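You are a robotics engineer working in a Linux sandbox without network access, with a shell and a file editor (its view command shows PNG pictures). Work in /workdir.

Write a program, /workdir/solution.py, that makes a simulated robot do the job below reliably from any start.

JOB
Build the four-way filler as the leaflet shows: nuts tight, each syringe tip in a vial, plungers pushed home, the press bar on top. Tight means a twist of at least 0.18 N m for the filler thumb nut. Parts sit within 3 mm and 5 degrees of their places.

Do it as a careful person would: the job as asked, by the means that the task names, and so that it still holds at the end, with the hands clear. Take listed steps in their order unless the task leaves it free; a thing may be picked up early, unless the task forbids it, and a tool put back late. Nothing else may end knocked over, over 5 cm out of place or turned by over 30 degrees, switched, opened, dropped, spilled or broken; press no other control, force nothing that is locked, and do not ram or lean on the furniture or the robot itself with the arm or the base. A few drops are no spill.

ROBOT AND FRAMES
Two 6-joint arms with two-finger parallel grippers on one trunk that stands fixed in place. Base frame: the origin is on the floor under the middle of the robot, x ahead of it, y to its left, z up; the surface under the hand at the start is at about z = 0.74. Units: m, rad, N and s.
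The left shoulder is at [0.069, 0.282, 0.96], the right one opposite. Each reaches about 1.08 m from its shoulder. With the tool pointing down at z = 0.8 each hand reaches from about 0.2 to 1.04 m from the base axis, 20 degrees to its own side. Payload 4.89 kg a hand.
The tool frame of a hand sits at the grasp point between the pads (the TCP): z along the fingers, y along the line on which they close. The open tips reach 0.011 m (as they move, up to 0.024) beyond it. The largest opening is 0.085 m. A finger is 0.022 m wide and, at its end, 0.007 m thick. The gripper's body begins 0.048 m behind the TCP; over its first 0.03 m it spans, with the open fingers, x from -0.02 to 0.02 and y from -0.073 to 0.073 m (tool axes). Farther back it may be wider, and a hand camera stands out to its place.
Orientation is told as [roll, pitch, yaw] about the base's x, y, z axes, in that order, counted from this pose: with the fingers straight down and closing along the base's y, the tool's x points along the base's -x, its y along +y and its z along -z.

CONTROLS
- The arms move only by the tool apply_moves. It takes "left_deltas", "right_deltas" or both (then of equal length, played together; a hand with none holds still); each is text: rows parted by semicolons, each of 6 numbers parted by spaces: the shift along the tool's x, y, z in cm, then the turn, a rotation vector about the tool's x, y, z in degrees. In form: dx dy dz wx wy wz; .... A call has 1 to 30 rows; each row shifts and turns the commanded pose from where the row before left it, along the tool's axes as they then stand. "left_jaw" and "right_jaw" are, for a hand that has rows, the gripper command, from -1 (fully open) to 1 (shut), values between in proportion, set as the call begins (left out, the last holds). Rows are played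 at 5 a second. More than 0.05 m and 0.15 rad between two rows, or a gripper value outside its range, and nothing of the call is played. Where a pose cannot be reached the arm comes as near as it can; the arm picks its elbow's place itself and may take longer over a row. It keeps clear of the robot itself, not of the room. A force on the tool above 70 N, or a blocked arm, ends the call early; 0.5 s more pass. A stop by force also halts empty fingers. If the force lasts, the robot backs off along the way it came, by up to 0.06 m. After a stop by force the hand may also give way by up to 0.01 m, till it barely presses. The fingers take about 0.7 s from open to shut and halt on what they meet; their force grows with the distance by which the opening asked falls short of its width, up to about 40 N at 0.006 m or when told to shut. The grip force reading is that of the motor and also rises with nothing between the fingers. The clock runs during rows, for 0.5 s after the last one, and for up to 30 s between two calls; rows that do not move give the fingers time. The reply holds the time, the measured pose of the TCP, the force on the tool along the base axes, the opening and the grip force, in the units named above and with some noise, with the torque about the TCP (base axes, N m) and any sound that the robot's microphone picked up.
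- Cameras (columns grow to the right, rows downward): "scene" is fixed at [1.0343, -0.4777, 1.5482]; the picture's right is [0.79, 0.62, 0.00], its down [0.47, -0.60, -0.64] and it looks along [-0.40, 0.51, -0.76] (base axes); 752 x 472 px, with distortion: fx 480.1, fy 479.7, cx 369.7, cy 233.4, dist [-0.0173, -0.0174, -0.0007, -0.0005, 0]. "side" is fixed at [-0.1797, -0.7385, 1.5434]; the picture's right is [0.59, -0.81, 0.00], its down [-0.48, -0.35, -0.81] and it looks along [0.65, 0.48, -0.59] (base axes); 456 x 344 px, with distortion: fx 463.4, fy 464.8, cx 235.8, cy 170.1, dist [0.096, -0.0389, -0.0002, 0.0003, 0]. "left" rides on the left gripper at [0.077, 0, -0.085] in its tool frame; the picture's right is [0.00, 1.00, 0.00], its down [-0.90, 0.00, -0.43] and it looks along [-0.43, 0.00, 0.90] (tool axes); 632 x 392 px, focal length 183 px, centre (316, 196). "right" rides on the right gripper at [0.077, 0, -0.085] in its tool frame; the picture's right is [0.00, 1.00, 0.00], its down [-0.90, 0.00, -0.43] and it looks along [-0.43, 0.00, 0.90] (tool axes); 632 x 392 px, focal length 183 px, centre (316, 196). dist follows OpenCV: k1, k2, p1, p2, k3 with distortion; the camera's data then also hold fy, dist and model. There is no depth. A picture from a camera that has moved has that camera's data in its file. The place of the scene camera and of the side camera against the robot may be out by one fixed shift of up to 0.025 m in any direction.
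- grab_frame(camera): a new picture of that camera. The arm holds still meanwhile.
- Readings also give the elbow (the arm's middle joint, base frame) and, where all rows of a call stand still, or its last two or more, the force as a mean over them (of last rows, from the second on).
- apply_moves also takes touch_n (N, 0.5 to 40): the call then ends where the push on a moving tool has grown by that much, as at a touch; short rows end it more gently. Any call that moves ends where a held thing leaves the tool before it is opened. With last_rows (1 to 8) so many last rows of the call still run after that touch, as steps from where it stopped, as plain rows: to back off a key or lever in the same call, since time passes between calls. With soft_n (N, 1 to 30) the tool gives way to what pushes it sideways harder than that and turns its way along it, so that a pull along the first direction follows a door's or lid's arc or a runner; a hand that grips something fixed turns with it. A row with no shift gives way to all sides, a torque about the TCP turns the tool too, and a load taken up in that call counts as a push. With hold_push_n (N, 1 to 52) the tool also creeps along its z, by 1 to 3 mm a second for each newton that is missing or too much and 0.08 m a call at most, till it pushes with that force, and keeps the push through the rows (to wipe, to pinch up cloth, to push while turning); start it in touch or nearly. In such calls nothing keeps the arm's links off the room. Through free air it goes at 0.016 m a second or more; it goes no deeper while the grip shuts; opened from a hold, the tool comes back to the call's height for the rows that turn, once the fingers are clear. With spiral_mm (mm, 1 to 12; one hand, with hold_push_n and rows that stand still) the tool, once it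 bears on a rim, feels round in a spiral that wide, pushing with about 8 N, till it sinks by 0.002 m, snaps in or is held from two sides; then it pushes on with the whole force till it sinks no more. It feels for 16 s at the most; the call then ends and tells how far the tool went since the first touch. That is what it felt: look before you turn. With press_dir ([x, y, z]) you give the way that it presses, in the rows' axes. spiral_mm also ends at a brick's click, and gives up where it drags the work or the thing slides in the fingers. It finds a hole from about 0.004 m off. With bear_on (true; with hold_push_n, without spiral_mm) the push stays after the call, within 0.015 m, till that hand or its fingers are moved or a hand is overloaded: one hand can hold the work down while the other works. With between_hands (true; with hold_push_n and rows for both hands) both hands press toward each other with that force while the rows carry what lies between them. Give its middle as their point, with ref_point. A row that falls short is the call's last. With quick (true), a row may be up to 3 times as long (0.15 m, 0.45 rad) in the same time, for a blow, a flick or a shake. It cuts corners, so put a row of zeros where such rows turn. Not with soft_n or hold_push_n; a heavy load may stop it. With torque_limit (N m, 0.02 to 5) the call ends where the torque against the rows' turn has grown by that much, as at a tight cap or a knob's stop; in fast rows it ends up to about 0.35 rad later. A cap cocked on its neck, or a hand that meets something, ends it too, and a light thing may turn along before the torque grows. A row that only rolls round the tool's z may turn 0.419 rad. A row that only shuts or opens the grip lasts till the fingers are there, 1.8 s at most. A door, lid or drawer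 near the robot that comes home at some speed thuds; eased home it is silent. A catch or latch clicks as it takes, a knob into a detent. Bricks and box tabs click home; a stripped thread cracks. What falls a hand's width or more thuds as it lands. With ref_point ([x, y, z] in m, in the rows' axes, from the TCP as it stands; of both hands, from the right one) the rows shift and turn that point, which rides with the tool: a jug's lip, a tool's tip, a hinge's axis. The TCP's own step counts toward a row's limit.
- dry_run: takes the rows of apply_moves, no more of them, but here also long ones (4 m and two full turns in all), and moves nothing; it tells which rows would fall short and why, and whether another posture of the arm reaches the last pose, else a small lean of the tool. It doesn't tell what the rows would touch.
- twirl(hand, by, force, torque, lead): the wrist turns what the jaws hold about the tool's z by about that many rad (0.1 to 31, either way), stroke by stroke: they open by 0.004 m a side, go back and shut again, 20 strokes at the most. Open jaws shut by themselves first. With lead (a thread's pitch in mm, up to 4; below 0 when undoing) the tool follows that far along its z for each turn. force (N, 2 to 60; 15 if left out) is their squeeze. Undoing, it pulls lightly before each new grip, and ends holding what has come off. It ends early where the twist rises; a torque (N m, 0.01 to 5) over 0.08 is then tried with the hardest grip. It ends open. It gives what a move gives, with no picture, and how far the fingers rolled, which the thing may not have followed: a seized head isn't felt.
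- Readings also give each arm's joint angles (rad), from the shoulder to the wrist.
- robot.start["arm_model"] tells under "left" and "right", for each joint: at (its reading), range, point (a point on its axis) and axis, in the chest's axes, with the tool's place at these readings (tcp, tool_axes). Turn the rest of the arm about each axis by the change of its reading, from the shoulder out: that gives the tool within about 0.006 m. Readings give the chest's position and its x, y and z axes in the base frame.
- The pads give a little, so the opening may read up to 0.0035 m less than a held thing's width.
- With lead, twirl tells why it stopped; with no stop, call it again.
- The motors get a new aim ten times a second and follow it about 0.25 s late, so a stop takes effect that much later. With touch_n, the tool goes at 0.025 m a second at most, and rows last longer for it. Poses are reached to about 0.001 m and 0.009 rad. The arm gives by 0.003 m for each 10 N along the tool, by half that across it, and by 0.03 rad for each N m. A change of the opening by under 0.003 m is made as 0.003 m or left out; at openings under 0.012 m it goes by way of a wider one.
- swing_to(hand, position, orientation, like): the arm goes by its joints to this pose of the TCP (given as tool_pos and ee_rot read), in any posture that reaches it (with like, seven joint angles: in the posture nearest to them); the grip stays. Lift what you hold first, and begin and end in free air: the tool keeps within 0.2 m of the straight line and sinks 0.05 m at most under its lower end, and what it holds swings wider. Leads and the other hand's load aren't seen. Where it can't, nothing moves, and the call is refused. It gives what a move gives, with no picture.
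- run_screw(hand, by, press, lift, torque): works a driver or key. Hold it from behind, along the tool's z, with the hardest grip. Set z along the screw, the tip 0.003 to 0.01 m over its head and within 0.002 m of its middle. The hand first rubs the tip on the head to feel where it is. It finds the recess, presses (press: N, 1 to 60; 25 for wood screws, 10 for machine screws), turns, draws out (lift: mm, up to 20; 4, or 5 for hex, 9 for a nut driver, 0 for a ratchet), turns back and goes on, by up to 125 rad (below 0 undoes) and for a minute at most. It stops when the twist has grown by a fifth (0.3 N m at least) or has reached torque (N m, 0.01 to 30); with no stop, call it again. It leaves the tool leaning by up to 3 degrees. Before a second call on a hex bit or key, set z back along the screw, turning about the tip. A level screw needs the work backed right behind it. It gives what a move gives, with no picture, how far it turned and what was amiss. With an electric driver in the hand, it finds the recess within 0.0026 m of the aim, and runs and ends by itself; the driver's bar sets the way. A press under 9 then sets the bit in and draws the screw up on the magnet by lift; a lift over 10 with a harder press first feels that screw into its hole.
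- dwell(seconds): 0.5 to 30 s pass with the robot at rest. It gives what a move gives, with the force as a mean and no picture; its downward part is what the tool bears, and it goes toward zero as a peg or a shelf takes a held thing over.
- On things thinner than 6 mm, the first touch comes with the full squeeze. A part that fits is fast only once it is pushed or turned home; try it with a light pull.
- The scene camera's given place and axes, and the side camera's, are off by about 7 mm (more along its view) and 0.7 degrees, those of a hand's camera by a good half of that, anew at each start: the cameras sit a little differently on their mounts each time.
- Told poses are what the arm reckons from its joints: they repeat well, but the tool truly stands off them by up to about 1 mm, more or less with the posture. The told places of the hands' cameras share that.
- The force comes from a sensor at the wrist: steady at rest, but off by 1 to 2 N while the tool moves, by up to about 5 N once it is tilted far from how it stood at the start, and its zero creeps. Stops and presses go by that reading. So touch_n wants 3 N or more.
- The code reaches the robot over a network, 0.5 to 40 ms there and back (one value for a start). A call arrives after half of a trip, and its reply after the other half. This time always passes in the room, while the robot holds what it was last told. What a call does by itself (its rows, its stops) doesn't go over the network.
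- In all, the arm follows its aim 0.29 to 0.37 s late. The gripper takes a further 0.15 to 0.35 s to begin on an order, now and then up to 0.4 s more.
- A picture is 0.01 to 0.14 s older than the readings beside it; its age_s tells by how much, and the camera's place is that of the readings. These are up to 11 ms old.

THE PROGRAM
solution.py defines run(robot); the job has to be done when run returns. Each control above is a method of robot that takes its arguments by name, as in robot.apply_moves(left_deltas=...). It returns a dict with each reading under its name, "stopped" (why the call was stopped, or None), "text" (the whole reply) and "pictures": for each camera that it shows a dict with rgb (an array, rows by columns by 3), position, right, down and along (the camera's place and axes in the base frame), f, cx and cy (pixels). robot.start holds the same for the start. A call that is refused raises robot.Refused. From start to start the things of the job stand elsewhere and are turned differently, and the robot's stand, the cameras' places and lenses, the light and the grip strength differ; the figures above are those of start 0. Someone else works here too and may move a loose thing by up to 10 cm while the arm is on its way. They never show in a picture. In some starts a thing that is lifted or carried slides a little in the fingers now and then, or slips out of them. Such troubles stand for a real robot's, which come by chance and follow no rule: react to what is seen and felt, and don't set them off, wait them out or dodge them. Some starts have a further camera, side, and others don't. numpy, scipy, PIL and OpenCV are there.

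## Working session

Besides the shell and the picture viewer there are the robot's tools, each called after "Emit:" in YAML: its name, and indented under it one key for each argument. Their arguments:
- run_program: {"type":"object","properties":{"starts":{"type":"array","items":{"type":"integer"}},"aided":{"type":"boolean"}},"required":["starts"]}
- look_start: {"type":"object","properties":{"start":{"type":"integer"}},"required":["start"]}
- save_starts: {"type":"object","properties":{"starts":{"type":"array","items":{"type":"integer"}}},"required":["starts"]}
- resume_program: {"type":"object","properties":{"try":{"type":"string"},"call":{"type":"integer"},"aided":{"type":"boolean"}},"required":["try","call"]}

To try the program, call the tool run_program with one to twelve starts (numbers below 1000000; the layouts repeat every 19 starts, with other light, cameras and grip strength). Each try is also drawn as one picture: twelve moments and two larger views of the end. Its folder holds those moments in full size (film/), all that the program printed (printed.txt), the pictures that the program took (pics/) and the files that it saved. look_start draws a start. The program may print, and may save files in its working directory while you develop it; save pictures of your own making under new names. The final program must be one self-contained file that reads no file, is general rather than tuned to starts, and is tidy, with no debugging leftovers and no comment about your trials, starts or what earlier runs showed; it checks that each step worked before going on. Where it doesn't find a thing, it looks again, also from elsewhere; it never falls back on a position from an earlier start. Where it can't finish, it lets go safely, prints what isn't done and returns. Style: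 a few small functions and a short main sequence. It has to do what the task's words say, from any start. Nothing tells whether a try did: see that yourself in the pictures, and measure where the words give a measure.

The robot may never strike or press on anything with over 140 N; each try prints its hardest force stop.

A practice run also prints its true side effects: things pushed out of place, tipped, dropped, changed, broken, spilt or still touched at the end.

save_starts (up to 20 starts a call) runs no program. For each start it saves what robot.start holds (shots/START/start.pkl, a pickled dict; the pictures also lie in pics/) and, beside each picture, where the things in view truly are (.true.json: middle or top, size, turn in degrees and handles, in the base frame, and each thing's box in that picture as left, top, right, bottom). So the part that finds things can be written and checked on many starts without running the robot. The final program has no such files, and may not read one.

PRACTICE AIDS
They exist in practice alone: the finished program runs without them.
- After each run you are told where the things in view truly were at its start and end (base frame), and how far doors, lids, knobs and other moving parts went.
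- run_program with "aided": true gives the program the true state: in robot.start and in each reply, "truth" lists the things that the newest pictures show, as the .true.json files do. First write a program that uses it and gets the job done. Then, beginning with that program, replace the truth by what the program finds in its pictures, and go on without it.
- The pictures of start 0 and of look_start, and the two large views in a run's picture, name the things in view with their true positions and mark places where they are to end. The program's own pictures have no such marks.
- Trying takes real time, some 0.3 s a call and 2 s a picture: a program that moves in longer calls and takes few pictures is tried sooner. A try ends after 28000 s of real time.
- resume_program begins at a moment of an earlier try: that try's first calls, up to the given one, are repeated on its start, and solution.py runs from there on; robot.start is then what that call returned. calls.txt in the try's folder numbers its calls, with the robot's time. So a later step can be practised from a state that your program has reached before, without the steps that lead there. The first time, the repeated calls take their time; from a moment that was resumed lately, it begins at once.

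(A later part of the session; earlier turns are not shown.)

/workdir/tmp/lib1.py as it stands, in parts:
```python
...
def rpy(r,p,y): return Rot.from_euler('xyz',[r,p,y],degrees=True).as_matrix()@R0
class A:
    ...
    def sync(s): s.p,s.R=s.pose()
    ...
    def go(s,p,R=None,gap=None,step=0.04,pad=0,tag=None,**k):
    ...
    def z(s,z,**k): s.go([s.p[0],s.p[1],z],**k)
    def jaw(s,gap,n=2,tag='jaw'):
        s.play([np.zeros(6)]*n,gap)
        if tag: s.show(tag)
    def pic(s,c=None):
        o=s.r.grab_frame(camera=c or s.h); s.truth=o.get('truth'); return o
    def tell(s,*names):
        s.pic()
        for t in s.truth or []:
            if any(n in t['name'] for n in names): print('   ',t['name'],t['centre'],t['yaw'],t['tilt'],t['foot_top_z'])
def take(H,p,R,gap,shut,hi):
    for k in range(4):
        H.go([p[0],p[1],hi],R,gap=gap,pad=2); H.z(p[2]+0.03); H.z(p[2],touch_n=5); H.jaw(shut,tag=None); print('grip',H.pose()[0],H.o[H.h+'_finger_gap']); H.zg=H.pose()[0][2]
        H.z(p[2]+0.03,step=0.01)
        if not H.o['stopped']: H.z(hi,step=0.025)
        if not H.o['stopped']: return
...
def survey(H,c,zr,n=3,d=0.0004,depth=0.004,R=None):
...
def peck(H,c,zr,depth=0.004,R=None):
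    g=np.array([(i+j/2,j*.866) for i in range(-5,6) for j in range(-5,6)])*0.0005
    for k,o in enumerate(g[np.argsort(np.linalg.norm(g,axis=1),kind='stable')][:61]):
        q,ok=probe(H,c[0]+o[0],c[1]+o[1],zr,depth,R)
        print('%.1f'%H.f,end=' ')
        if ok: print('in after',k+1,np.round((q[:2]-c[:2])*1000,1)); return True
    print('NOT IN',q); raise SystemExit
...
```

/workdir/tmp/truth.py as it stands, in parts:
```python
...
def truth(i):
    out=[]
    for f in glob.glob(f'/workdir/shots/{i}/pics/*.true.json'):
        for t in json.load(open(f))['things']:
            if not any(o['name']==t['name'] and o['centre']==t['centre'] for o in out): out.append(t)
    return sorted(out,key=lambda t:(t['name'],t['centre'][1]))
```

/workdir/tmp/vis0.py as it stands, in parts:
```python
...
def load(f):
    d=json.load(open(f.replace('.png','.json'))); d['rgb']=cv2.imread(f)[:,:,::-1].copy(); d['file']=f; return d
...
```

```bash
cd /workdir; ls; ls tmp; cat tmp/lib1.py
```

```text
pics
runs
shots
solution.py
start0
tmp
a.png
b.png
cal0.py
eye0_left.npy
eye0_right.npy
lib0.py
lib1.py
m.py
sc0.png
sc12.png
sc16.png
sc4.png
sc8.png
truth.py
vis0.py
import numpy as np, cv2, pickle
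from scipy.spatial.transform import Rotation as Rot
np.set_printoptions(suppress=True,linewidth=200)
R0=np.diag([-1.,1,-1])
def rpy(r,p,y): return Rot.from_euler('xyz',[r,p,y],degrees=True).as_matrix()@R0
class A:
    def __init__(s,robot,h): s.r=robot; s.h=h; s.o=robot.start; s.p,s.R=s.pose()
    def pose(s): return np.array(s.o[s.h+'_tool_pos']), Rot.from_euler('xyz',s.o[s.h+'_ee_rot']).as_matrix()@R0
    def sync(s): s.p,s.R=s.pose()
    quiet=False
    def show(s,tag):
        if s.quiet: return
        o=s.o;h=s.h
        print(tag,h[0],np.round(np.array(o[h+'_tool_pos'])*1000,1),np.round(np.degrees(o[h+'_ee_rot']),1),'F',o[h+'_ft_force'],'M',o[h+'_moment'],'gap',o[h+'_finger_gap'],o[h+'_grasp_force'],'t',o['t'],(o['stopped'] or '')[:90],[l for l in o['text'].split('\n') if not l.startswith(('stopped in','left_','right_','t:','chest','left joints','right joints'))] or '')
    def play(s,rows,gap=None,**k):
        for i in range(0,len(rows),30):
            a={s.h+'_deltas':';'.join(' '.join('%.4f'%v for v in r) for r in rows[i:i+30])}
            if gap is not None: a[s.h+'_jaw']=float(np.clip(1-gap/0.0425,-1,1))
            s.o=s.r.apply_moves(**a,**k)
            if s.o['stopped']: break
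    def go(s,p,R=None,gap=None,step=0.04,pad=0,tag=None,**k):
        p=np.array(p,float); R=s.R if R is None else R
        w=Rot.from_matrix(s.R.T@R).as_rotvec()
        n=int(max(1,np.ceil(np.linalg.norm(p-s.p)/step),np.ceil(np.linalg.norm(w)/0.14)))
        rows=[];Q=s.R
        for i in range(n):
            rows.append(np.r_[Q.T@(p-s.p)/n*100,np.degrees(w/n)]); Q=Q@Rot.from_rotvec(w/n).as_matrix()
        s.play(rows+[np.zeros(6)]*pad,gap,**k)
        q,Rq=s.pose()
        if s.o['stopped'] or np.linalg.norm(q-p)>0.004 or 'hold_push_n' in k or 'soft_n' in k: s.sync(); tag=tag or (None if 'touch_n' in k else 'SHORT')
        else: s.p=p+0.3*(q-p); s.R=R@Rot.from_rotvec(0.3*Rot.from_matrix(R.T@Rq).as_rotvec()).as_matrix()
        if tag: s.show(tag)
    def z(s,z,**k): s.go([s.p[0],s.p[1],z],**k)
    def jaw(s,gap,n=2,tag='jaw'):
        s.play([np.zeros(6)]*n,gap)
        if tag: s.show(tag)
    def pic(s,c=None):
        o=s.r.grab_frame(camera=c or s.h); s.truth=o.get('truth'); return o
    def tell(s,*names):
        s.pic()
        for t in s.truth or []:
            if any(n in t['name'] for n in names): print('   ',t['name'],t['centre'],t['yaw'],t['tilt'],t['foot_top_z'])
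def take(H,p,R,gap,shut,hi):
    for k in range(4):
        H.go([p[0],p[1],hi],R,gap=gap,pad=2); H.z(p[2]+0.03); H.z(p[2],touch_n=5); H.jaw(shut,tag=None); print('grip',H.pose()[0],H.o[H.h+'_finger_gap']); H.zg=H.pose()[0][2]
        H.z(p[2]+0.03,step=0.01)
        if not H.o['stopped']: H.z(hi,step=0.025)
        if not H.o['stopped']: return
def probe(H,x,y,zr,depth=0.004,R=None):
    H.quiet=True
    H.go([H.p[0],H.p[1],zr+0.003]); H.go([x,y,zr+0.003],R)
    H.go([x,y,zr-depth],step=0.001,touch_n=3,pad=1)
    H.quiet=False; q=H.pose()[0]; H.f=(q[2]-zr)*1000
    return q, not H.o['stopped']
def survey(H,c,zr,n=3,d=0.0004,depth=0.004,R=None):
    hits=[];zs=[];allp=[]
    for i in range(-n,n+1):
        row=''
        for j in range(-n,n+1):
            q,ok=probe(H,c[0]+i*d,c[1]+j*d,zr,depth,R); row+=' %4.1f'%H.f
            allp.append((q[0]-c[0],q[1]-c[1],ok))
            (hits if ok else zs).append(q)
        print(row)
    print('miss z',np.round(np.percentile([q[2] for q in zs],[0,25,50,75,100])*1000,1) if zs else None)
    if not hits: return None
    h=(np.array(hits)[:,:2]-c[:2])*1000; print('hits mean',h.mean(0).round(2),'min',h.min(0).round(1),'max',h.max(0).round(1),len(h))
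    a=np.array(allp); a[:,:2]*=1000; e=a[:,:2]-np.array([(i*d,j*d) for i in range(-n,n+1) for j in range(-n,n+1)])*1000; print('noise',e.mean(0).round(2),e.std(0).round(2), 'nearest misses',np.sort(np.linalg.norm(a[a[:,2]==0,:2]-h.mean(0),axis=1))[:5].round(2))
    return np.mean(hits,0)
def peck(H,c,zr,depth=0.004,R=None):
    g=np.array([(i+j/2,j*.866) for i in range(-5,6) for j in range(-5,6)])*0.0005
    for k,o in enumerate(g[np.argsort(np.linalg.norm(g,axis=1),kind='stable')][:61]):
        q,ok=probe(H,c[0]+o[0],c[1]+o[1],zr,depth,R)
        print('%.1f'%H.f,end=' ')
        if ok: print('in after',k+1,np.round((q[:2]-c[:2])*1000,1)); return True
    print('NOT IN',q); raise SystemExit
BX,BY,BA=0.7315,-0.0340,np.radians(-92.5)
def at(s,z): return np.array([BX+s*np.cos(BA),BY+s*np.sin(BA),z])
```

```bash
cd /workdir; cat solution.py | tail -80; cat tmp/truth.py; cat tmp/vis0.py; cat tmp/cal0.py; cat tmp/m.py
```

```text
        if tag: s.show(tag)
    def pic(s,c=None):
        o=s.r.grab_frame(camera=c or s.h); s.truth=o.get('truth'); return o
    def tell(s,*names):
        s.pic()
        for t in s.truth or []:
            if any(n in t['name'] for n in names): print('   ',t['name'],t['centre'],t['yaw'],t['tilt'],t['foot_top_z'])
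def take(H,p,R,gap,shut,hi):
    for k in range(4):
        H.go([p[0],p[1],hi],R,gap=gap,pad=2); H.z(p[2]+0.03); H.z(p[2],touch_n=5); H.jaw(shut,tag=None); print('grip',H.pose()[0],H.o[H.h+'_finger_gap']); H.zg=H.pose()[0][2]
        H.z(p[2]+0.03,step=0.01)
        if not H.o['stopped']: H.z(hi,step=0.025)
        if not H.o['stopped']: return
def probe(H,x,y,zr,depth=0.004,R=None):
    H.quiet=True
    H.go([H.p[0],H.p[1],zr+0.003]); H.go([x,y,zr+0.003],R)
    H.go([x,y,zr-depth],step=0.001,touch_n=3,pad=1)
    H.quiet=False; q=H.pose()[0]; H.f=(q[2]-zr)*1000
    return q, not H.o['stopped']
def survey(H,c,zr,n=3,d=0.0004,depth=0.004,R=None):
    hits=[];zs=[];allp=[]
    for i in range(-n,n+1):
        row=''
        for j in range(-n,n+1):
            q,ok=probe(H,c[0]+i*d,c[1]+j*d,zr,depth,R); row+=' %4.1f'%H.f
            allp.append((q[0]-c[0],q[1]-c[1],ok))
            (hits if ok else zs).append(q)
        print(row)
    print('miss z',np.round(np.percentile([q[2] for q in zs],[0,25,50,75,100])*1000,1) if zs else None)
    if not hits: return None
    h=(np.array(hits)[:,:2]-c[:2])*1000; print('hits mean',h.mean(0).round(2),'min',h.min(0).round(1),'max',h.max(0).round(1),len(h))
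    a=np.array(allp); a[:,:2]*=1000; e=a[:,:2]-np.array([(i*d,j*d) for i in range(-n,n+1) for j in range(-n,n+1)])*1000; print('noise',e.mean(0).round(2),e.std(0).round(2), 'nearest misses',np.sort(np.linalg.norm(a[a[:,2]==0,:2]-h.mean(0),axis=1))[:5].round(2))
    return np.mean(hits,0)
def peck(H,c,zr,depth=0.004,R=None):
    g=np.array([(i+j/2,j*.866) for i in range(-5,6) for j in range(-5,6)])*0.0005
    for k,o in enumerate(g[np.argsort(np.linalg.norm(g,axis=1),kind='stable')][:61]):
        q,ok=probe(H,c[0]+o[0],c[1]+o[1],zr,depth,R)
        print('%.1f'%H.f,end=' ')
        if ok: print('in after',k+1,np.round((q[:2]-c[:2])*1000,1)); return True
    print('NOT IN',q); raise SystemExit
BX,BY,BA=0.7315,-0.0340,np.radians(-92.5)
def at(s,z): return np.array([BX+s*np.cos(BA),BY+s*np.sin(BA),z])
def run(robot):
    L=A(robot,'left'); R=A(robot,'right'); L.quiet=R.quiet=True
    T=robot.start['truth']; jobs=[]
    for t in T:
        n=t['name'].split()[-1]; x,y,z=t['centre']; a=t['yaw']
        if t['tilt']>3: continue
        if n=='vial': jobs.append((n,x,y,0.785,0,0.04))
        if n=='nut': jobs.append((n,x,y,0.767,0,0.045))
        if n=='upright': jobs.append((n,x,y,0.875,a+90,0.035))
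        if n=='barrel': jobs.append((n,x,y,0.843,a+90,0.032))
        if n=='plate': jobs.append((n,x,y,0.776,a,0.06))
        if n=='bar': jobs.append((n,x,y,t['foot_top_z'][0]+0.026,a,0.05))
        if n=='plunger':
            for k in range(4): jobs.append((n,x+k*0.048*np.cos(np.radians(a)),y+k*0.048*np.sin(np.radians(a)),0.843,a+90,0.032))
    out=[]
    L.go([0.45,0.5,1.05],rpy(0,0,0)); R.go([0.45,-0.5,1.05],rpy(0,0,0)); prev=None
    for n,x,y,z,a,gap in sorted(jobs,key=lambda j:j[2]):
        H=L if y>-0.02 else R
        if np.hypot(x-0.06,abs(y)-0.42)>0.86 or x>0.88: continue
        if prev and prev is not H: prev.go([0.45,-0.5,1.05],rpy(0,0,0))
        prev=H; Q=rpy(0,0,(a+90)%180-90); s=n+':'
        for rep in range(2):
            H.go([x,y,0.98],Q,gap=gap); H.z(z+0.03); H.z(z,step=0.01); H.jaw(0,tag=None); z0=H.pose()[0][2]; g=H.o[H.h+'_finger_gap']
            if rep==0: s+='(%.1f)'%(g*1000)
            lost=None
            for tag,p,st in (('lift1',[x,y,z+0.04],0.01),('lift2',[x,y,0.98],0.025),('carry',[x-0.12,y*0.6,0.98],0.03),('carry2',[x,y,0.98],0.03),('down',[x,y,z+0.05],0.03)):
                H.go(p,Q,step=st)
                if H.o['stopped']: lost=tag; break
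            if lost:
                s+=' LOST@%s t%d %s'%(lost,H.o['t'],'thud' if 'thud' in H.o['text'] else ''); H.z(0.98); H.pic()
                c=min((t for t in H.truth if n in t['name']),key=lambda t:np.hypot(t['centre'][0]-x,t['centre'][1]-y),default=None)
                if n!='plunger' and c and np.hypot(c['centre'][0]-x,c['centre'][1]-y)<0.003 and c['tilt']<3: continue
                s+=str(c and (c['centre'],c['tilt'])); break
            H.z(z-0.004,touch_n=4,step=0.003); d=(H.pose()[0][2]-z0)*1000; s+=' %.0f'%d
            H.jaw(gap,tag=None); H.z(0.98)
            if d>10: break
        out.append(s)
    print(' | '.join(out))
import json,glob
def truth(i):
    out=[]
    for f in glob.glob(f'/workdir/shots/{i}/pics/*.true.json'):
        for t in json.load(open(f))['things']:
            if not any(o['name']==t['name'] and o['centre']==t['centre'] for o in out): out.append(t)
    return sorted(out,key=lambda t:(t['name'],t['centre'][1]))
import numpy as np, cv2, json, glob
from scipy.spatial.transform import Rotation as Rot
from scipy.optimize import least_squares
def load(f):
    d=json.load(open(f.replace('.png','.json'))); d['rgb']=cv2.imread(f)[:,:,::-1].copy(); d['file']=f; return d
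def campose(d,eye):
    R=np.array([d['right'],d['down'],d['along']]).T
    return np.array(d['position'])+R@eye[:3], R@Rot.from_rotvec(eye[3:6]).as_matrix()
def proj(d,eye,P):
    p,R=campose(d,eye); q=(P-p)@R
    return q[:,:2]/q[:,2:]*d['f']*(1+(eye[6] if len(eye)>6 else 0))+[d['cx'],d['cy']]
def back(d,eye,uv,z):
    p,R=campose(d,eye); uv=np.atleast_2d(uv).astype(float)
    r=np.c_[(uv-[d['cx'],d['cy']])/d['f'],np.ones(len(uv))]@R.T
    return p+r*((z-p[2])/r[:,2])[:,None]
def circle(c,r,n=24):
    a=np.arange(n)*2*np.pi/n
    u=np.c_[np.cos(a),np.sin(a),0*a]
    return np.array(c)+r*u,u
def rect(c,a,b,na,nb):
    P=[];N=[]
    for s in (1,-1):
        t=np.linspace(-.85,.85,na); P.append(np.c_[t*a/2,s*b/2+0*t,0*t]);N.append(np.tile([0,s,0],(na,1)))
        t=np.linspace(-.8,.8,nb); P.append(np.c_[s*a/2+0*t,t*b/2,0*t]);N.append(np.tile([s,0,0],(nb,1)))
    return np.vstack(P)+c,np.vstack(N).astype(float)
def cat(L): return np.vstack([l[0] for l in L]),np.vstack([l[1] for l in L])
def Rz(a): return Rot.from_rotvec([0,0,a]).as_matrix()
def edges(d,eye,P,N,reach,chan,sign):
    uv=proj(d,eye,P); T=np.cross(N,[0,0,1.]); t=proj(d,eye,P+T*1e-4)-uv
    n=np.c_[t[:,1],-t[:,0]]; n/=np.linalg.norm(n,axis=1)[:,None]
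    n*=np.sign(((proj(d,eye,P+N*1e-4)-uv)*n).sum(1))[:,None]
    s=np.arange(-reach-1,reach+1.01,0.5)
    xy=(uv[:,None]+n[:,None]*s[None,:,None]).astype(np.float32)
    pr=cv2.remap(chan,xy[...,0],xy[...,1],cv2.INTER_CUBIC,borderMode=cv2.BORDER_REPLICATE)
    g=(pr[:,2:]-pr[:,:-2])*sign; s=s[1:-1]
    k=np.argmax(g[:,1:-1],1)+1; i=np.arange(len(k))
    a,b,c=g[i,k-1],g[i,k],g[i,k+1]
    off=s[k]+0.5*np.clip(0.5*(a-c)/np.minimum(a-2*b+c,-1e-6),-1,1)
    ok=(uv[:,0]>3)&(uv[:,0]<628)&(uv[:,1]>3)&(uv[:,1]<388)
    return uv+n*off[:,None],n,b*ok
def ortho(d,eye,c,z,size=0.1,res=0.0002):
    g=np.arange(-size/2,size/2,res); X,Y=np.meshgrid(-g,-g,indexing='ij')
    P=np.c_[X.ravel()+c[0],Y.ravel()+c[1],np.full(X.size,z)]
    uv=proj(d,eye,P).reshape(*X.shape,2).astype(np.float32)
    return cv2.remap(d['rgb'],uv[...,0],uv[...,1],cv2.INTER_CUBIC)
import sys; sys.path.insert(0,'/workdir/tmp')
from vis0 import *
np.set_printoptions(precision=3,suppress=True,linewidth=150)
P0='/workdir/runs/003_start0/pics/'
def model(x):
    bx,by,yaw,pitch,r,sx,sw,sl,z=x
    L=[circle([k*pitch,0,0],r) for k in (-1.5,-.5,.5,1.5)]+[rect([s*sx,0,0],sw,sl,3,12) for s in (1,-1)]
    P,N=cat(L); R=Rz(yaw)
    return P@R.T+[bx,by,z],N@R.T
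for h,ns in (('right',(53,58,63,67,72,77,82,87,89,91)),('left',(115,120,124,129,133,138,143,147,150,152))):
    V=[load(P0+f'{n:03d}_{h}.png') for n in ns]
    for d in V: d['c']=cv2.GaussianBlur(d['rgb'][...,0].astype(np.float32),(0,0),0.5)
    x=np.r_[0.732,-0.034,np.radians(-92),0.036,0.0095,0.104,0.013,0.051,0.762,np.zeros(7)]
    for it,reach in enumerate((8,6,4,3,2,2,2)):
        P,N=model(x[:9]); M=[edges(d,x[9:],P,N,reach,d['c'],1) for d in V]
        def res(x):
            P,N=model(x[:9])
            return np.concatenate([((proj(d,x[9:],P)-m[0])*m[1]).sum(1)*(m[2]>12) for d,m in zip(V,M)]+[[x[15]*1e4]])
        s=least_squares(res,x,loss='cauchy',f_scale=0.4 if it>2 else 1.5,x_scale=1e-3); x=s.x
    print(h,'base',x[:2]*1000,np.degrees(x[2]),'geom',x[3:9]*1000,'eye',x[9:12]*1000,np.degrees(x[12:15]),x[15],'med',np.median(np.abs(s.fun)))
    np.save(f'/workdir/tmp/eye0_{h}.npy',x[9:15])
    for d,m in zip(V,M):
        def r1(y):
            P,N=model(np.r_[y,x[3:9]]); return ((proj(d,x[9:],P)-m[0])*m[1]).sum(1)*(m[2]>12)
        s=least_squares(r1,x[:3],loss='cauchy',f_scale=0.4,x_scale=1e-3); print('  ',d['file'][-13:],(s.x-x[:3])*[1000,1000,57.3],np.median(np.abs(s.fun)).round(3))
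import sys,cv2,numpy as np
# montage: m.py out cols scale [crop x0,y0,x1,y1 or -] files...
out,cols,sc,crop=sys.argv[1],int(sys.argv[2]),float(sys.argv[3]),sys.argv[4]
ims=[]
for f in sys.argv[5:]:
    im=cv2.imread(f)
    if crop!='-':
        c=[int(v) for v in crop.split(',')]; im=im[c[1]:c[3],c[0]:c[2]]
    im=cv2.resize(im,None,fx=sc,fy=sc,interpolation=cv2.INTER_CUBIC if sc>=1 else cv2.INTER_AREA)
    cv2.putText(im,'/'.join(f.split('/')[-3:]).replace('pics/','').replace('.png',''),(3,12),0,0.45,(0,255,255),1)
    ims.append(im)
h=max(i.shape[0] for i in ims);w=max(i.shape[1] for i in ims)
ims=[np.pad(i,((0,h-i.shape[0]),(0,w-i.shape[1]),(0,0))) for i in ims]
while len(ims)%cols: ims.append(ims[0]*0)
cv2.imwrite(out,np.vstack([np.hstack(ims[i:i+cols]) for i in range(0,len(ims),cols)]))
```

View /workdir/start0/pics/000_scene.png

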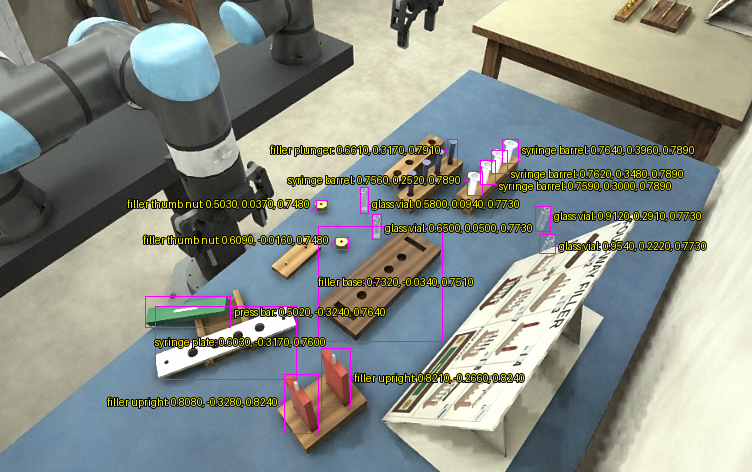

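```bash
cd /workdir; python3 - <<'E'
import sys; sys.path.insert(0,'tmp')
from truth import truth
import json
print(json.dumps(truth(0)[0]))
print(json.load(open('shots/0/pics/000_scene.true.json')).keys())
for i in range(19):
    T=truth(i); d={}
    for t in T: d.setdefault(t['name'].split()[-1],[]).append(t)
    s=f'{i}: '
    for n in ('base','vial','upright','plate','nut','barrel','plunger','bar'):
        s+=n[:4]+' '+' '.join('(%.0f,%.0f%s%s)'%(t['centre'][0]*100,t['centre'][1]*100,(',%.0f'%t['yaw']) if n not in('vial','nut') and k==0 else '',(' T%.0f'%t['tilt']) if t['tilt']>2 else '') for k,t in enumerate(d.get(n,[])) if n!='barrel' or k in(0,len(d[n])-1))+' '
    print(s)
E
ls runs
```

```text
{"name": "filler base", "centre": [0.732, -0.034, 0.751], "size": [0.26, 0.096, 0.022], "yaw": -92.0, "tilt": 0, "foot_top_z": [0.74, 0.762], "box": [185, 134, 269, 186]}
dict_keys(['time_s', 'things'])
0: base (73,-3,-92) vial (65,5) (58,9) (95,22) (91,29) upri (81,-33,-102) (82,-27) plat (60,-32,-117) nut (61,-2) (50,4) barr (76,25,-93) (76,40) plun (66,32,-95) bar (50,-32,42 T12) 
1: base (86,-10,92) vial (65,-6) (88,6) (95,13) (92,31) upri (88,-40,-90) (88,-34) plat (77,-41,-90) nut (72,2) (66,2) barr (88,12,-90) (88,26) plun (78,26,-90) bar (64,-45,84) 
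2: base (73,-6,84) vial (63,-6) (51,-3) (73,27) (73,31) upri (80,-42,-109) (82,-35) plat (66,-42,-84) nut (48,-25) (72,-24) barr (83,14,-92) (83,28) plun (64,28,-88) bar (53,-42,98 T90) 
3: base (66,-12,85) vial (48,-6) (56,6) (76,7) (52,32) upri (70,-45,-93) (70,-39) plat (59,-42,-100) nut (48,-28) (54,0) barr (72,14,-84) (71,28) plun (63,31,-95) bar (45,-43,-117) 
4: base (71,-2,10) vial (91,0) (89,11) (55,15) (73,32) upri (87,-39,-77) (86,-33) plat (69,-41,-85) nut (56,-16) (90,-13) barr (81,14,-94) (82,29) plun (70,25,-80) bar (56,-45,-112 T6) 
5: base (82,-8,-24) vial (66,4) (67,10) (104,12) (82,26) upri (94,-39,-83) (93,-32) plat (80,-46,-81) nut (102,-39) (83,-21) barr (95,12,-74) (91,26) plun (82,20,-86) bar (68,-55,-106 T3) 
6: base (83,-0,-147) vial (57,5) (65,8) (85,31) (84,43) upri (90,-35,-92) (90,-29) plat (78,-27,-90) nut (61,-15) (65,2) barr (90,20,-92) (90,34) plun (78,30,-103) bar (62,-29,103) 
7: base (76,-6,-86) vial (60,2) (62,8) (78,14) (90,36) upri (81,-38,-86) (80,-31) plat (68,-36,-70) nut (85,-23) (50,-18) barr (79,20,-76) (76,34) plun (68,35,-91) bar (59,-36,-85) 
8: base (91,-3,-90) vial (62,-2) (60,5) (79,38) (70,40) upri (86,-31,-97) (87,-25) plat (78,-35,-88) nut (61,-19) (66,-0 T90) barr (93,21,-80) (90,35) plun (77,29,-83) bar (65,-32,78 T90) 
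9: base (69,-2,-67) vial (53,4) (54,10) (87,29) (56,44) upri (73,-33,-117) (76,-27) plat (62,-32,-92) nut (54,-34 T20) (54,-17) barr (72,25,-101) (75,39) plun (65,37,-85) bar (46,-28,101) 
10: base (83,-7,-60) vial (69,-6) (62,5) (103,16) (74,38) upri (91,-33,-95) (92,-26) plat (79,-39,-92) nut (58,-32) (65,-22) barr (89,15,-92) (89,30) plun (79,30,-82) bar (71,-44,95 T12) 
11: base (75,-3,-97) vial (87,3) (60,11) (103,24) (75,46) upri (87,-31,-92) (87,-25) plat (69,-36,-107) nut (65,-17) (89,-13) barr (80,18,-99) (82,33) plun (70,32,-87) bar (58,-34,-56 T11) 
12: base (90,-5,-122) vial (71,-0) (68,7) (91,19) (77,37) upri (94,-37,-61) (91,-32) plat (82,-36,-90) nut (76,-27) (96,-22) barr (102,20,-68) (97,33) plun (85,30,-103) bar (69,-35,-101) 
13: base (78,-25,-180) vial (77,-7) (66,0) (94,12) (62,33) upri (86,-49,-99) (87,-43) plat (72,-49,-95) nut (56,-13) (85,-1) barr (79,8,-92) (80,22) plun (69,21,-87) bar (60,-44,63) 
14: base (70,-19,-93) vial (50,-6) (79,-3) (50,0) (67,30) upri (79,-48,-74) (77,-41) plat (65,-52,-102) nut (82,-22) (56,-1) barr (80,11,-91) (80,26) plun (66,17,-97) bar (53,-52,82) 
15: base (74,-8,85) vial (60,6) (73,9) (53,20) (91,33) upri (83,-39,-103) (85,-33) plat (74,-38,-92) nut (85,-10) (82,10) barr (81,16,-92) (81,31) plun (71,32,-77) bar (60,-22,130) 
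16: base (76,2,-95) vial (53,-6) (58,14) (59,20) (89,51) upri (87,-26,-75) (85,-20) plat (72,-31,-91) nut (65,3) (86,7) barr (81,21,-86) (80,36) plun (70,44,-93) bar (89,-6,85) 
17: base (72,-2,179) vial (60,10) (50,15) (51,35) (53,40) upri (78,-32,-76) (76,-26) plat (64,-38,-96) nut (76,-14) (52,2) barr (76,18,-106) (80,32) plun (67,24,-95) bar (49,-44,48 T13) 
18: base (70,-7,-93) vial (49,-19) (59,-2) (59,2) (63,37) upri (83,-37,-79) (82,-31) plat (61,-36,-70) nut (48,10) (72,12) barr (76,21,-101) (79,35) plun (67,31,-84) bar (54,-42,118) 
002_start0
003_start0
004_start0
005_start0
006_start0
007_start0
008_start0
009_start0
010_start0
011_start0
012_start0
012_start19
013_start0
014_start0
014_start14
014_start15
014_start18
014_start3
014_start7
```

```bash
cd /workdir; python3 - <<'E'
import sys; sys.path.insert(0,'tmp')
from truth import truth
for t in truth(18): print(t['name'],t['centre'],t['size'],t['yaw'],t['tilt'],t['foot_top_z'])
E
cat tmp/lib1.py > solution.py; cat >> solution.py <<'E'
def run(robot):
    L=A(robot,'left'); R=A(robot,'right')
    T=robot.start['truth']
    def things(n): return [t for t in T if t['name'].split()[-1]==n]
    b=things('base')[0]; ba=b['yaw']
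    def at(s,z): return np.array([b['centre'][0]+s*np.cos(np.radians(ba)),b['centre'][1]+s*np.sin(np.radians(ba)),z])
    def Y(a): return rpy(0,0,(a+90)%180-90)
    def fresh(H,n,c):
        H.go([c[0]-0.02,c[1],1.0],Y(0)); H.pic()
        t=min((t for t in H.truth if n in t['name'] and t['foot_top_z'][0]<0.77),key=lambda t:np.hypot(t['centre'][0]-c[0],t['centre'][1]-c[1])); print(t['name'],t['centre'],t['yaw'],t['tilt']); return t
    L.go([0.45,0.45,1.05],Y(0)); R.go([0.45,-0.47,1.05],Y(0))
    for v,s in zip(things('vial'),(0.06,0.02,-0.02,-0.06)):
        H=L; t=fresh(H,'vial',v['centre'])
        take(H,t['centre'][:2]+[0.785],Y(90),0.035,0,0.93); zg=H.zg
        H.go(at(s,0.93),Y(ba)); H.z(zg+0.035); peck(H,at(s,0),zg+0.022); H.z(zg,touch_n=4,tag='seat'); H.jaw(0.032,tag=None); H.z(1.0)
    L.go([0.45,0.45,1.05],Y(0))
    for u,s in zip(things('upright'),(-0.105,0.105)):
        H=R; t=fresh(H,'upright',u['centre'])
        take(H,t['centre'][:2]+[0.875],Y(t['yaw']+90),0.035,0,1.06); zg=H.zg
        H.go(at(s,1.06),Y(ba+90)); H.z(zg+0.03); peck(H,at(s,0),zg+0.016); H.z(zg-0.004,touch_n=8,tag='seat'); H.jaw(0.035,tag=None); H.z(1.06)
    H.go(at(0,1.0),Y(ba)); H.tell('upright','vial','base')
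    t=fresh(H,'plate',things('plate')[0]['centre'])
    take(H,t['centre'][:2]+[0.776],Y(t['yaw']),0.06,0,0.96); zg=H.zg
    H.go(at(0,0.96),Y(ba)); H.pic(); H.z(zg+0.157); peck(H,at(0,0),zg+0.147); H.z(zg+0.12,touch_n=6,tag='seat'); H.jaw(0.06,tag=None); H.z(1.0)
    H.tell('plate','upright','base')
E
```

```text
filler base [0.702, -0.072, 0.751] [0.26, 0.096, 0.022] -93.0 0 [0.74, 0.762]
filler plunger [0.668, 0.314, 0.791] [0.018, 0.018, 0.09] -84.0 0 [0.746, 0.835]
filler thumb nut [0.475, 0.101, 0.748] [0.026, 0.026, 0.016] 66.0 0 [0.74, 0.756]
filler thumb nut [0.722, 0.116, 0.748] [0.026, 0.026, 0.016] -7.0 0 [0.74, 0.756]
filler upright [0.833, -0.374, 0.824] [0.012, 0.05, 0.157] -79.0 0 [0.746, 0.903]
filler upright [0.82, -0.311, 0.824] [0.012, 0.05, 0.157] -79.0 0 [0.746, 0.903]
glass vial [0.489, -0.191, 0.773] [0.018, 0.018, 0.066] 160.0 0 [0.74, 0.806]
glass vial [0.587, -0.017, 0.773] [0.018, 0.018, 0.066] -140.0 0 [0.74, 0.806]
glass vial [0.592, 0.022, 0.773] [0.018, 0.018, 0.066] -165.0 0 [0.74, 0.806]
glass vial [0.627, 0.372, 0.773] [0.018, 0.018, 0.066] 161.0 0 [0.74, 0.806]
press bar [0.544, -0.418, 0.765] [0.156, 0.03, 0.018] 118.0 0 [0.756, 0.774]
syringe barrel [0.759, 0.213, 0.789] [0.021, 0.029, 0.086] -101.0 0 [0.746, 0.832]
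syringe barrel [0.769, 0.26, 0.789] [0.021, 0.029, 0.086] -101.0 0 [0.746, 0.832]
syringe barrel [0.778, 0.307, 0.789] [0.021, 0.029, 0.086] -101.0 0 [0.746, 0.832]
syringe barrel [0.787, 0.354, 0.789] [0.021, 0.029, 0.086] -101.0 0 [0.746, 0.832]
syringe plate [0.609, -0.361, 0.76] [0.244, 0.044, 0.008] -70.0 0 [0.756, 0.764]
```

Emit:
run_program:
  starts: [18]
  aided: true

```text
start 18: the program ran to its end; ended at 261 s after 164 calls; force stops 0; side effects: none; picture: runs/015_start18/film.png
truly, at the start (base frame, m): filler base middle [0.702, -0.072, 0.751], turned -93.0 degrees; filler upright middle [0.82, -0.311, 0.824], turned -79.0 degrees; filler upright middle [0.833, -0.374, 0.824], turned -79.0 degrees; syringe plate middle [0.609, -0.361, 0.76], turned -70.0 degrees; glass vial middle [0.587, -0.017, 0.773], turned -140.0 degrees; syringe barrel middle [0.787, 0.354, 0.789], turned -101.0 degrees; glass vial middle [0.627, 0.372, 0.773], turned 161.0 degrees; syringe barrel middle [0.778, 0.307, 0.789], turned -101.0 degrees; glass vial middle [0.592, 0.022, 0.773], turned -165.0 degrees; syringe barrel middle [0.769, 0.26, 0.789], turned -101.0 degrees; glass vial middle [0.489, -0.191, 0.773], turned 160.0 degrees; syringe barrel middle [0.759, 0.213, 0.789], turned -101.0 degrees; press bar middle [0.544, -0.418, 0.765], turned 118.0 degrees; filler thumb nut middle [0.722, 0.116, 0.748], turned -7.0 degrees; filler thumb nut middle [0.475, 0.101, 0.748], turned 66.0 degrees; filler plunger middle [0.668, 0.314, 0.791], turned -84.0 degrees
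truly, at the end (base frame, m): filler base middle [0.702, -0.072, 0.751], turned -93.0 degrees; filler upright middle [0.707, 0.033, 0.824], turned -93.0 degrees; filler upright middle [0.697, -0.177, 0.824], turned -93.0 degrees; syringe plate middle [0.702, -0.071, 0.885], turned 87.0 degrees; glass vial middle [0.699, -0.132, 0.779], turned 37.0 degrees; syringe barrel middle [0.787, 0.354, 0.789], turned -101.0 degrees; glass vial middle [0.701, -0.092, 0.779], turned -22.0 degrees; syringe barrel middle [0.778, 0.307, 0.789], turned -101.0 degrees; glass vial middle [0.703, -0.052, 0.779], turned 12.0 degrees; syringe barrel middle [0.769, 0.26, 0.789], turned -101.0 degrees; glass vial middle [0.705, -0.013, 0.779], turned -22.0 degrees; syringe barrel middle [0.759, 0.213, 0.789], turned -101.0 degrees; press bar middle [0.544, -0.418, 0.765], turned 118.0 degrees; filler thumb nut middle [0.722, 0.116, 0.748], turned -7.0 degrees; filler thumb nut middle [0.475, 0.101, 0.748], turned 66.0 degrees; filler plunger middle [0.668, 0.314, 0.791], turned -84.0 degrees
 [0.1 0.1]
seat l [701.1 -92.  791. ] [ 0.   0.2 86.9] F [0.4, 0.1, 1.0] M [-0.02, 0.03, 0.01] gap 0.0176 38.0 t 62.1 stopped in row 1 (left hand): the force on the tool changed by as much as was asked; the c 
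glass vial [0.592, 0.022, 0.773] -165.0 0
grip [0.5915 0.0222 0.785 ] 0.0176
-4.1 in after 1 [ 0.6 -0.2]
seat l [703.6 -52.2 802.9] [-0.2 -0.1 86.8] F [0.4, -0.2, 0.2] M [0.0, 0.08, 0.01] gap 0.0176 38.0 t 91.1 stopped in row 1 (left hand): the force on the tool changed by as much as was asked; the c 
glass vial [0.489, -0.191, 0.773] 160.0 0
grip [ 0.4894 -0.1907  0.7857] 0.0176
-3.6 in after 1 [-0.  -0.4]
seat l [705.3 -12.7 791.5] [ 0.  -0.1 86.7] F [0.6, 0.4, 1.1] M [-0.06, 0.1, 0.02] gap 0.0176 37.4 t 120.0 stopped in row 1 (left hand): the force on the tool changed by as much as was asked; the c 
filler upright [0.82, -0.311, 0.824] -79.0 0
grip [ 0.8198 -0.3117  0.875 ] 0.012
-4.2 in after 1 [-0.4 -0.3]
seat r [707.2  32.9 875.1] [ 0.1  0.3 -3. ] F [-1.0, -0.3, 0.7] M [0.01, -0.18, 0.02] gap 0.012 37.9 t 148.8 stopped in row 1 (right hand): the force on the tool changed by as much as was asked; the  
filler upright [0.833, -0.374, 0.824] -79.0 0
grip [ 0.8332 -0.3744  0.8757] 0.012
0.0 0.1 0.1 -1.3 0.2 -0.3 -0.1 0.0 0.1 -0.2 -0.3 -0.9 -0.1 -0.1 -0.2 -4.2 in after 16 [1.2 1. ]
seat r [ 697.7 -176.   875.8] [-0.3 -0.2 -2.8] F [0.3, -0.6, 0.8] M [0.0, -0.13, 0.0] gap 0.012 37.5 t 226.4 stopped in row 1 (right hand): the force on the tool changed by as much as was asked; the  
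    filler base [0.702, -0.072, 0.751] -93.0 0 [0.74, 0.762]
    filler upright [0.707, 0.033, 0.824] -93.0 0 [0.746, 0.903]
    filler upright [0.697, -0.177, 0.824] -93.0 0 [0.746, 0.903]
    glass vial [0.699, -0.132, 0.779] 37.0 0 [0.746, 0.812]
    glass vial [0.701, -0.092, 0.779] -22.0 0 [0.746, 0.812]
    glass vial [0.703, -0.052, 0.779] 12.0 0 [0.746, 0.812]
    glass vial [0.705, -0.013, 0.779] -22.0 0 [0.746, 0.812]
syringe plate [0.609, -0.361, 0.76] -70.0 0
grip [ 0.609  -0.3605  0.7755] 0.044
-4.1 in after 1 [0. 0.]
seat r [702.  -72.1 900.9] [-0.1  0.  86.7] F [0.1, 0.2, 0.6] M [-0.14, 0.08, 0.03] gap 0.044 37.6 t 258.4 stopped in row 1 (right hand): the force on the tool changed by as much as was asked; the  
    filler base [0.702, -0.072, 0.751] -93.0 0 [0.74, 0.762]
    filler upright [0.707, 0.033, 0.824] -93.0 0 [0.746, 0.903]
    filler upright [0.697, -0.177, 0.824] -93.0 0 [0.746, 0.903]
    syringe plate [0.702, -0.071, 0.885] 87.0 0 [0.881, 0.889]
```

```bash
cd /workdir; tail -3 runs/015_start18/calls.txt; cat tmp/lib1.py > solution.py; cat >> solution.py <<'E'
BX,BY,BA=0.7022,-0.0718,np.radians(-92.7)
def Y(a): return rpy(0,0,(a+90)%180-90)
def run(robot):
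    L=A(robot,'left'); R=A(robot,'right')
    R.go([0.45,-0.47,1.05],Y(0)); H=L
    for n,s in (((0.722,0.116),-0.105),):
        take(H,list(n)+[0.767],Y(0),0.045,0,0.97); zg=H.zg; H.pic()
        H.go(at(s,0.97),Y(0)); H.pic(); H.z(zg+0.17); H.pic()
        survey(H,at(s,0),zg+0.163,n=2,d=0.0012,depth=0.005)
        H.z(zg+0.17); H.go(at(s,zg+0.17)); H.z(zg+0.155,touch_n=4,step=0.001,tag='touch'); H.tell('nut')
        for k in range(4):
            H.o=robot.twirl(hand='left',by=31,force=15,torque=0.25,lead=1.0); print(H.o['text']); H.sync(); H.tell('nut','base','plate')
            if H.o['stopped']: break
E
```

```text
162 260.0 s apply_moves
163 261.3 s apply_moves
164 261.3 s grab_frame
```

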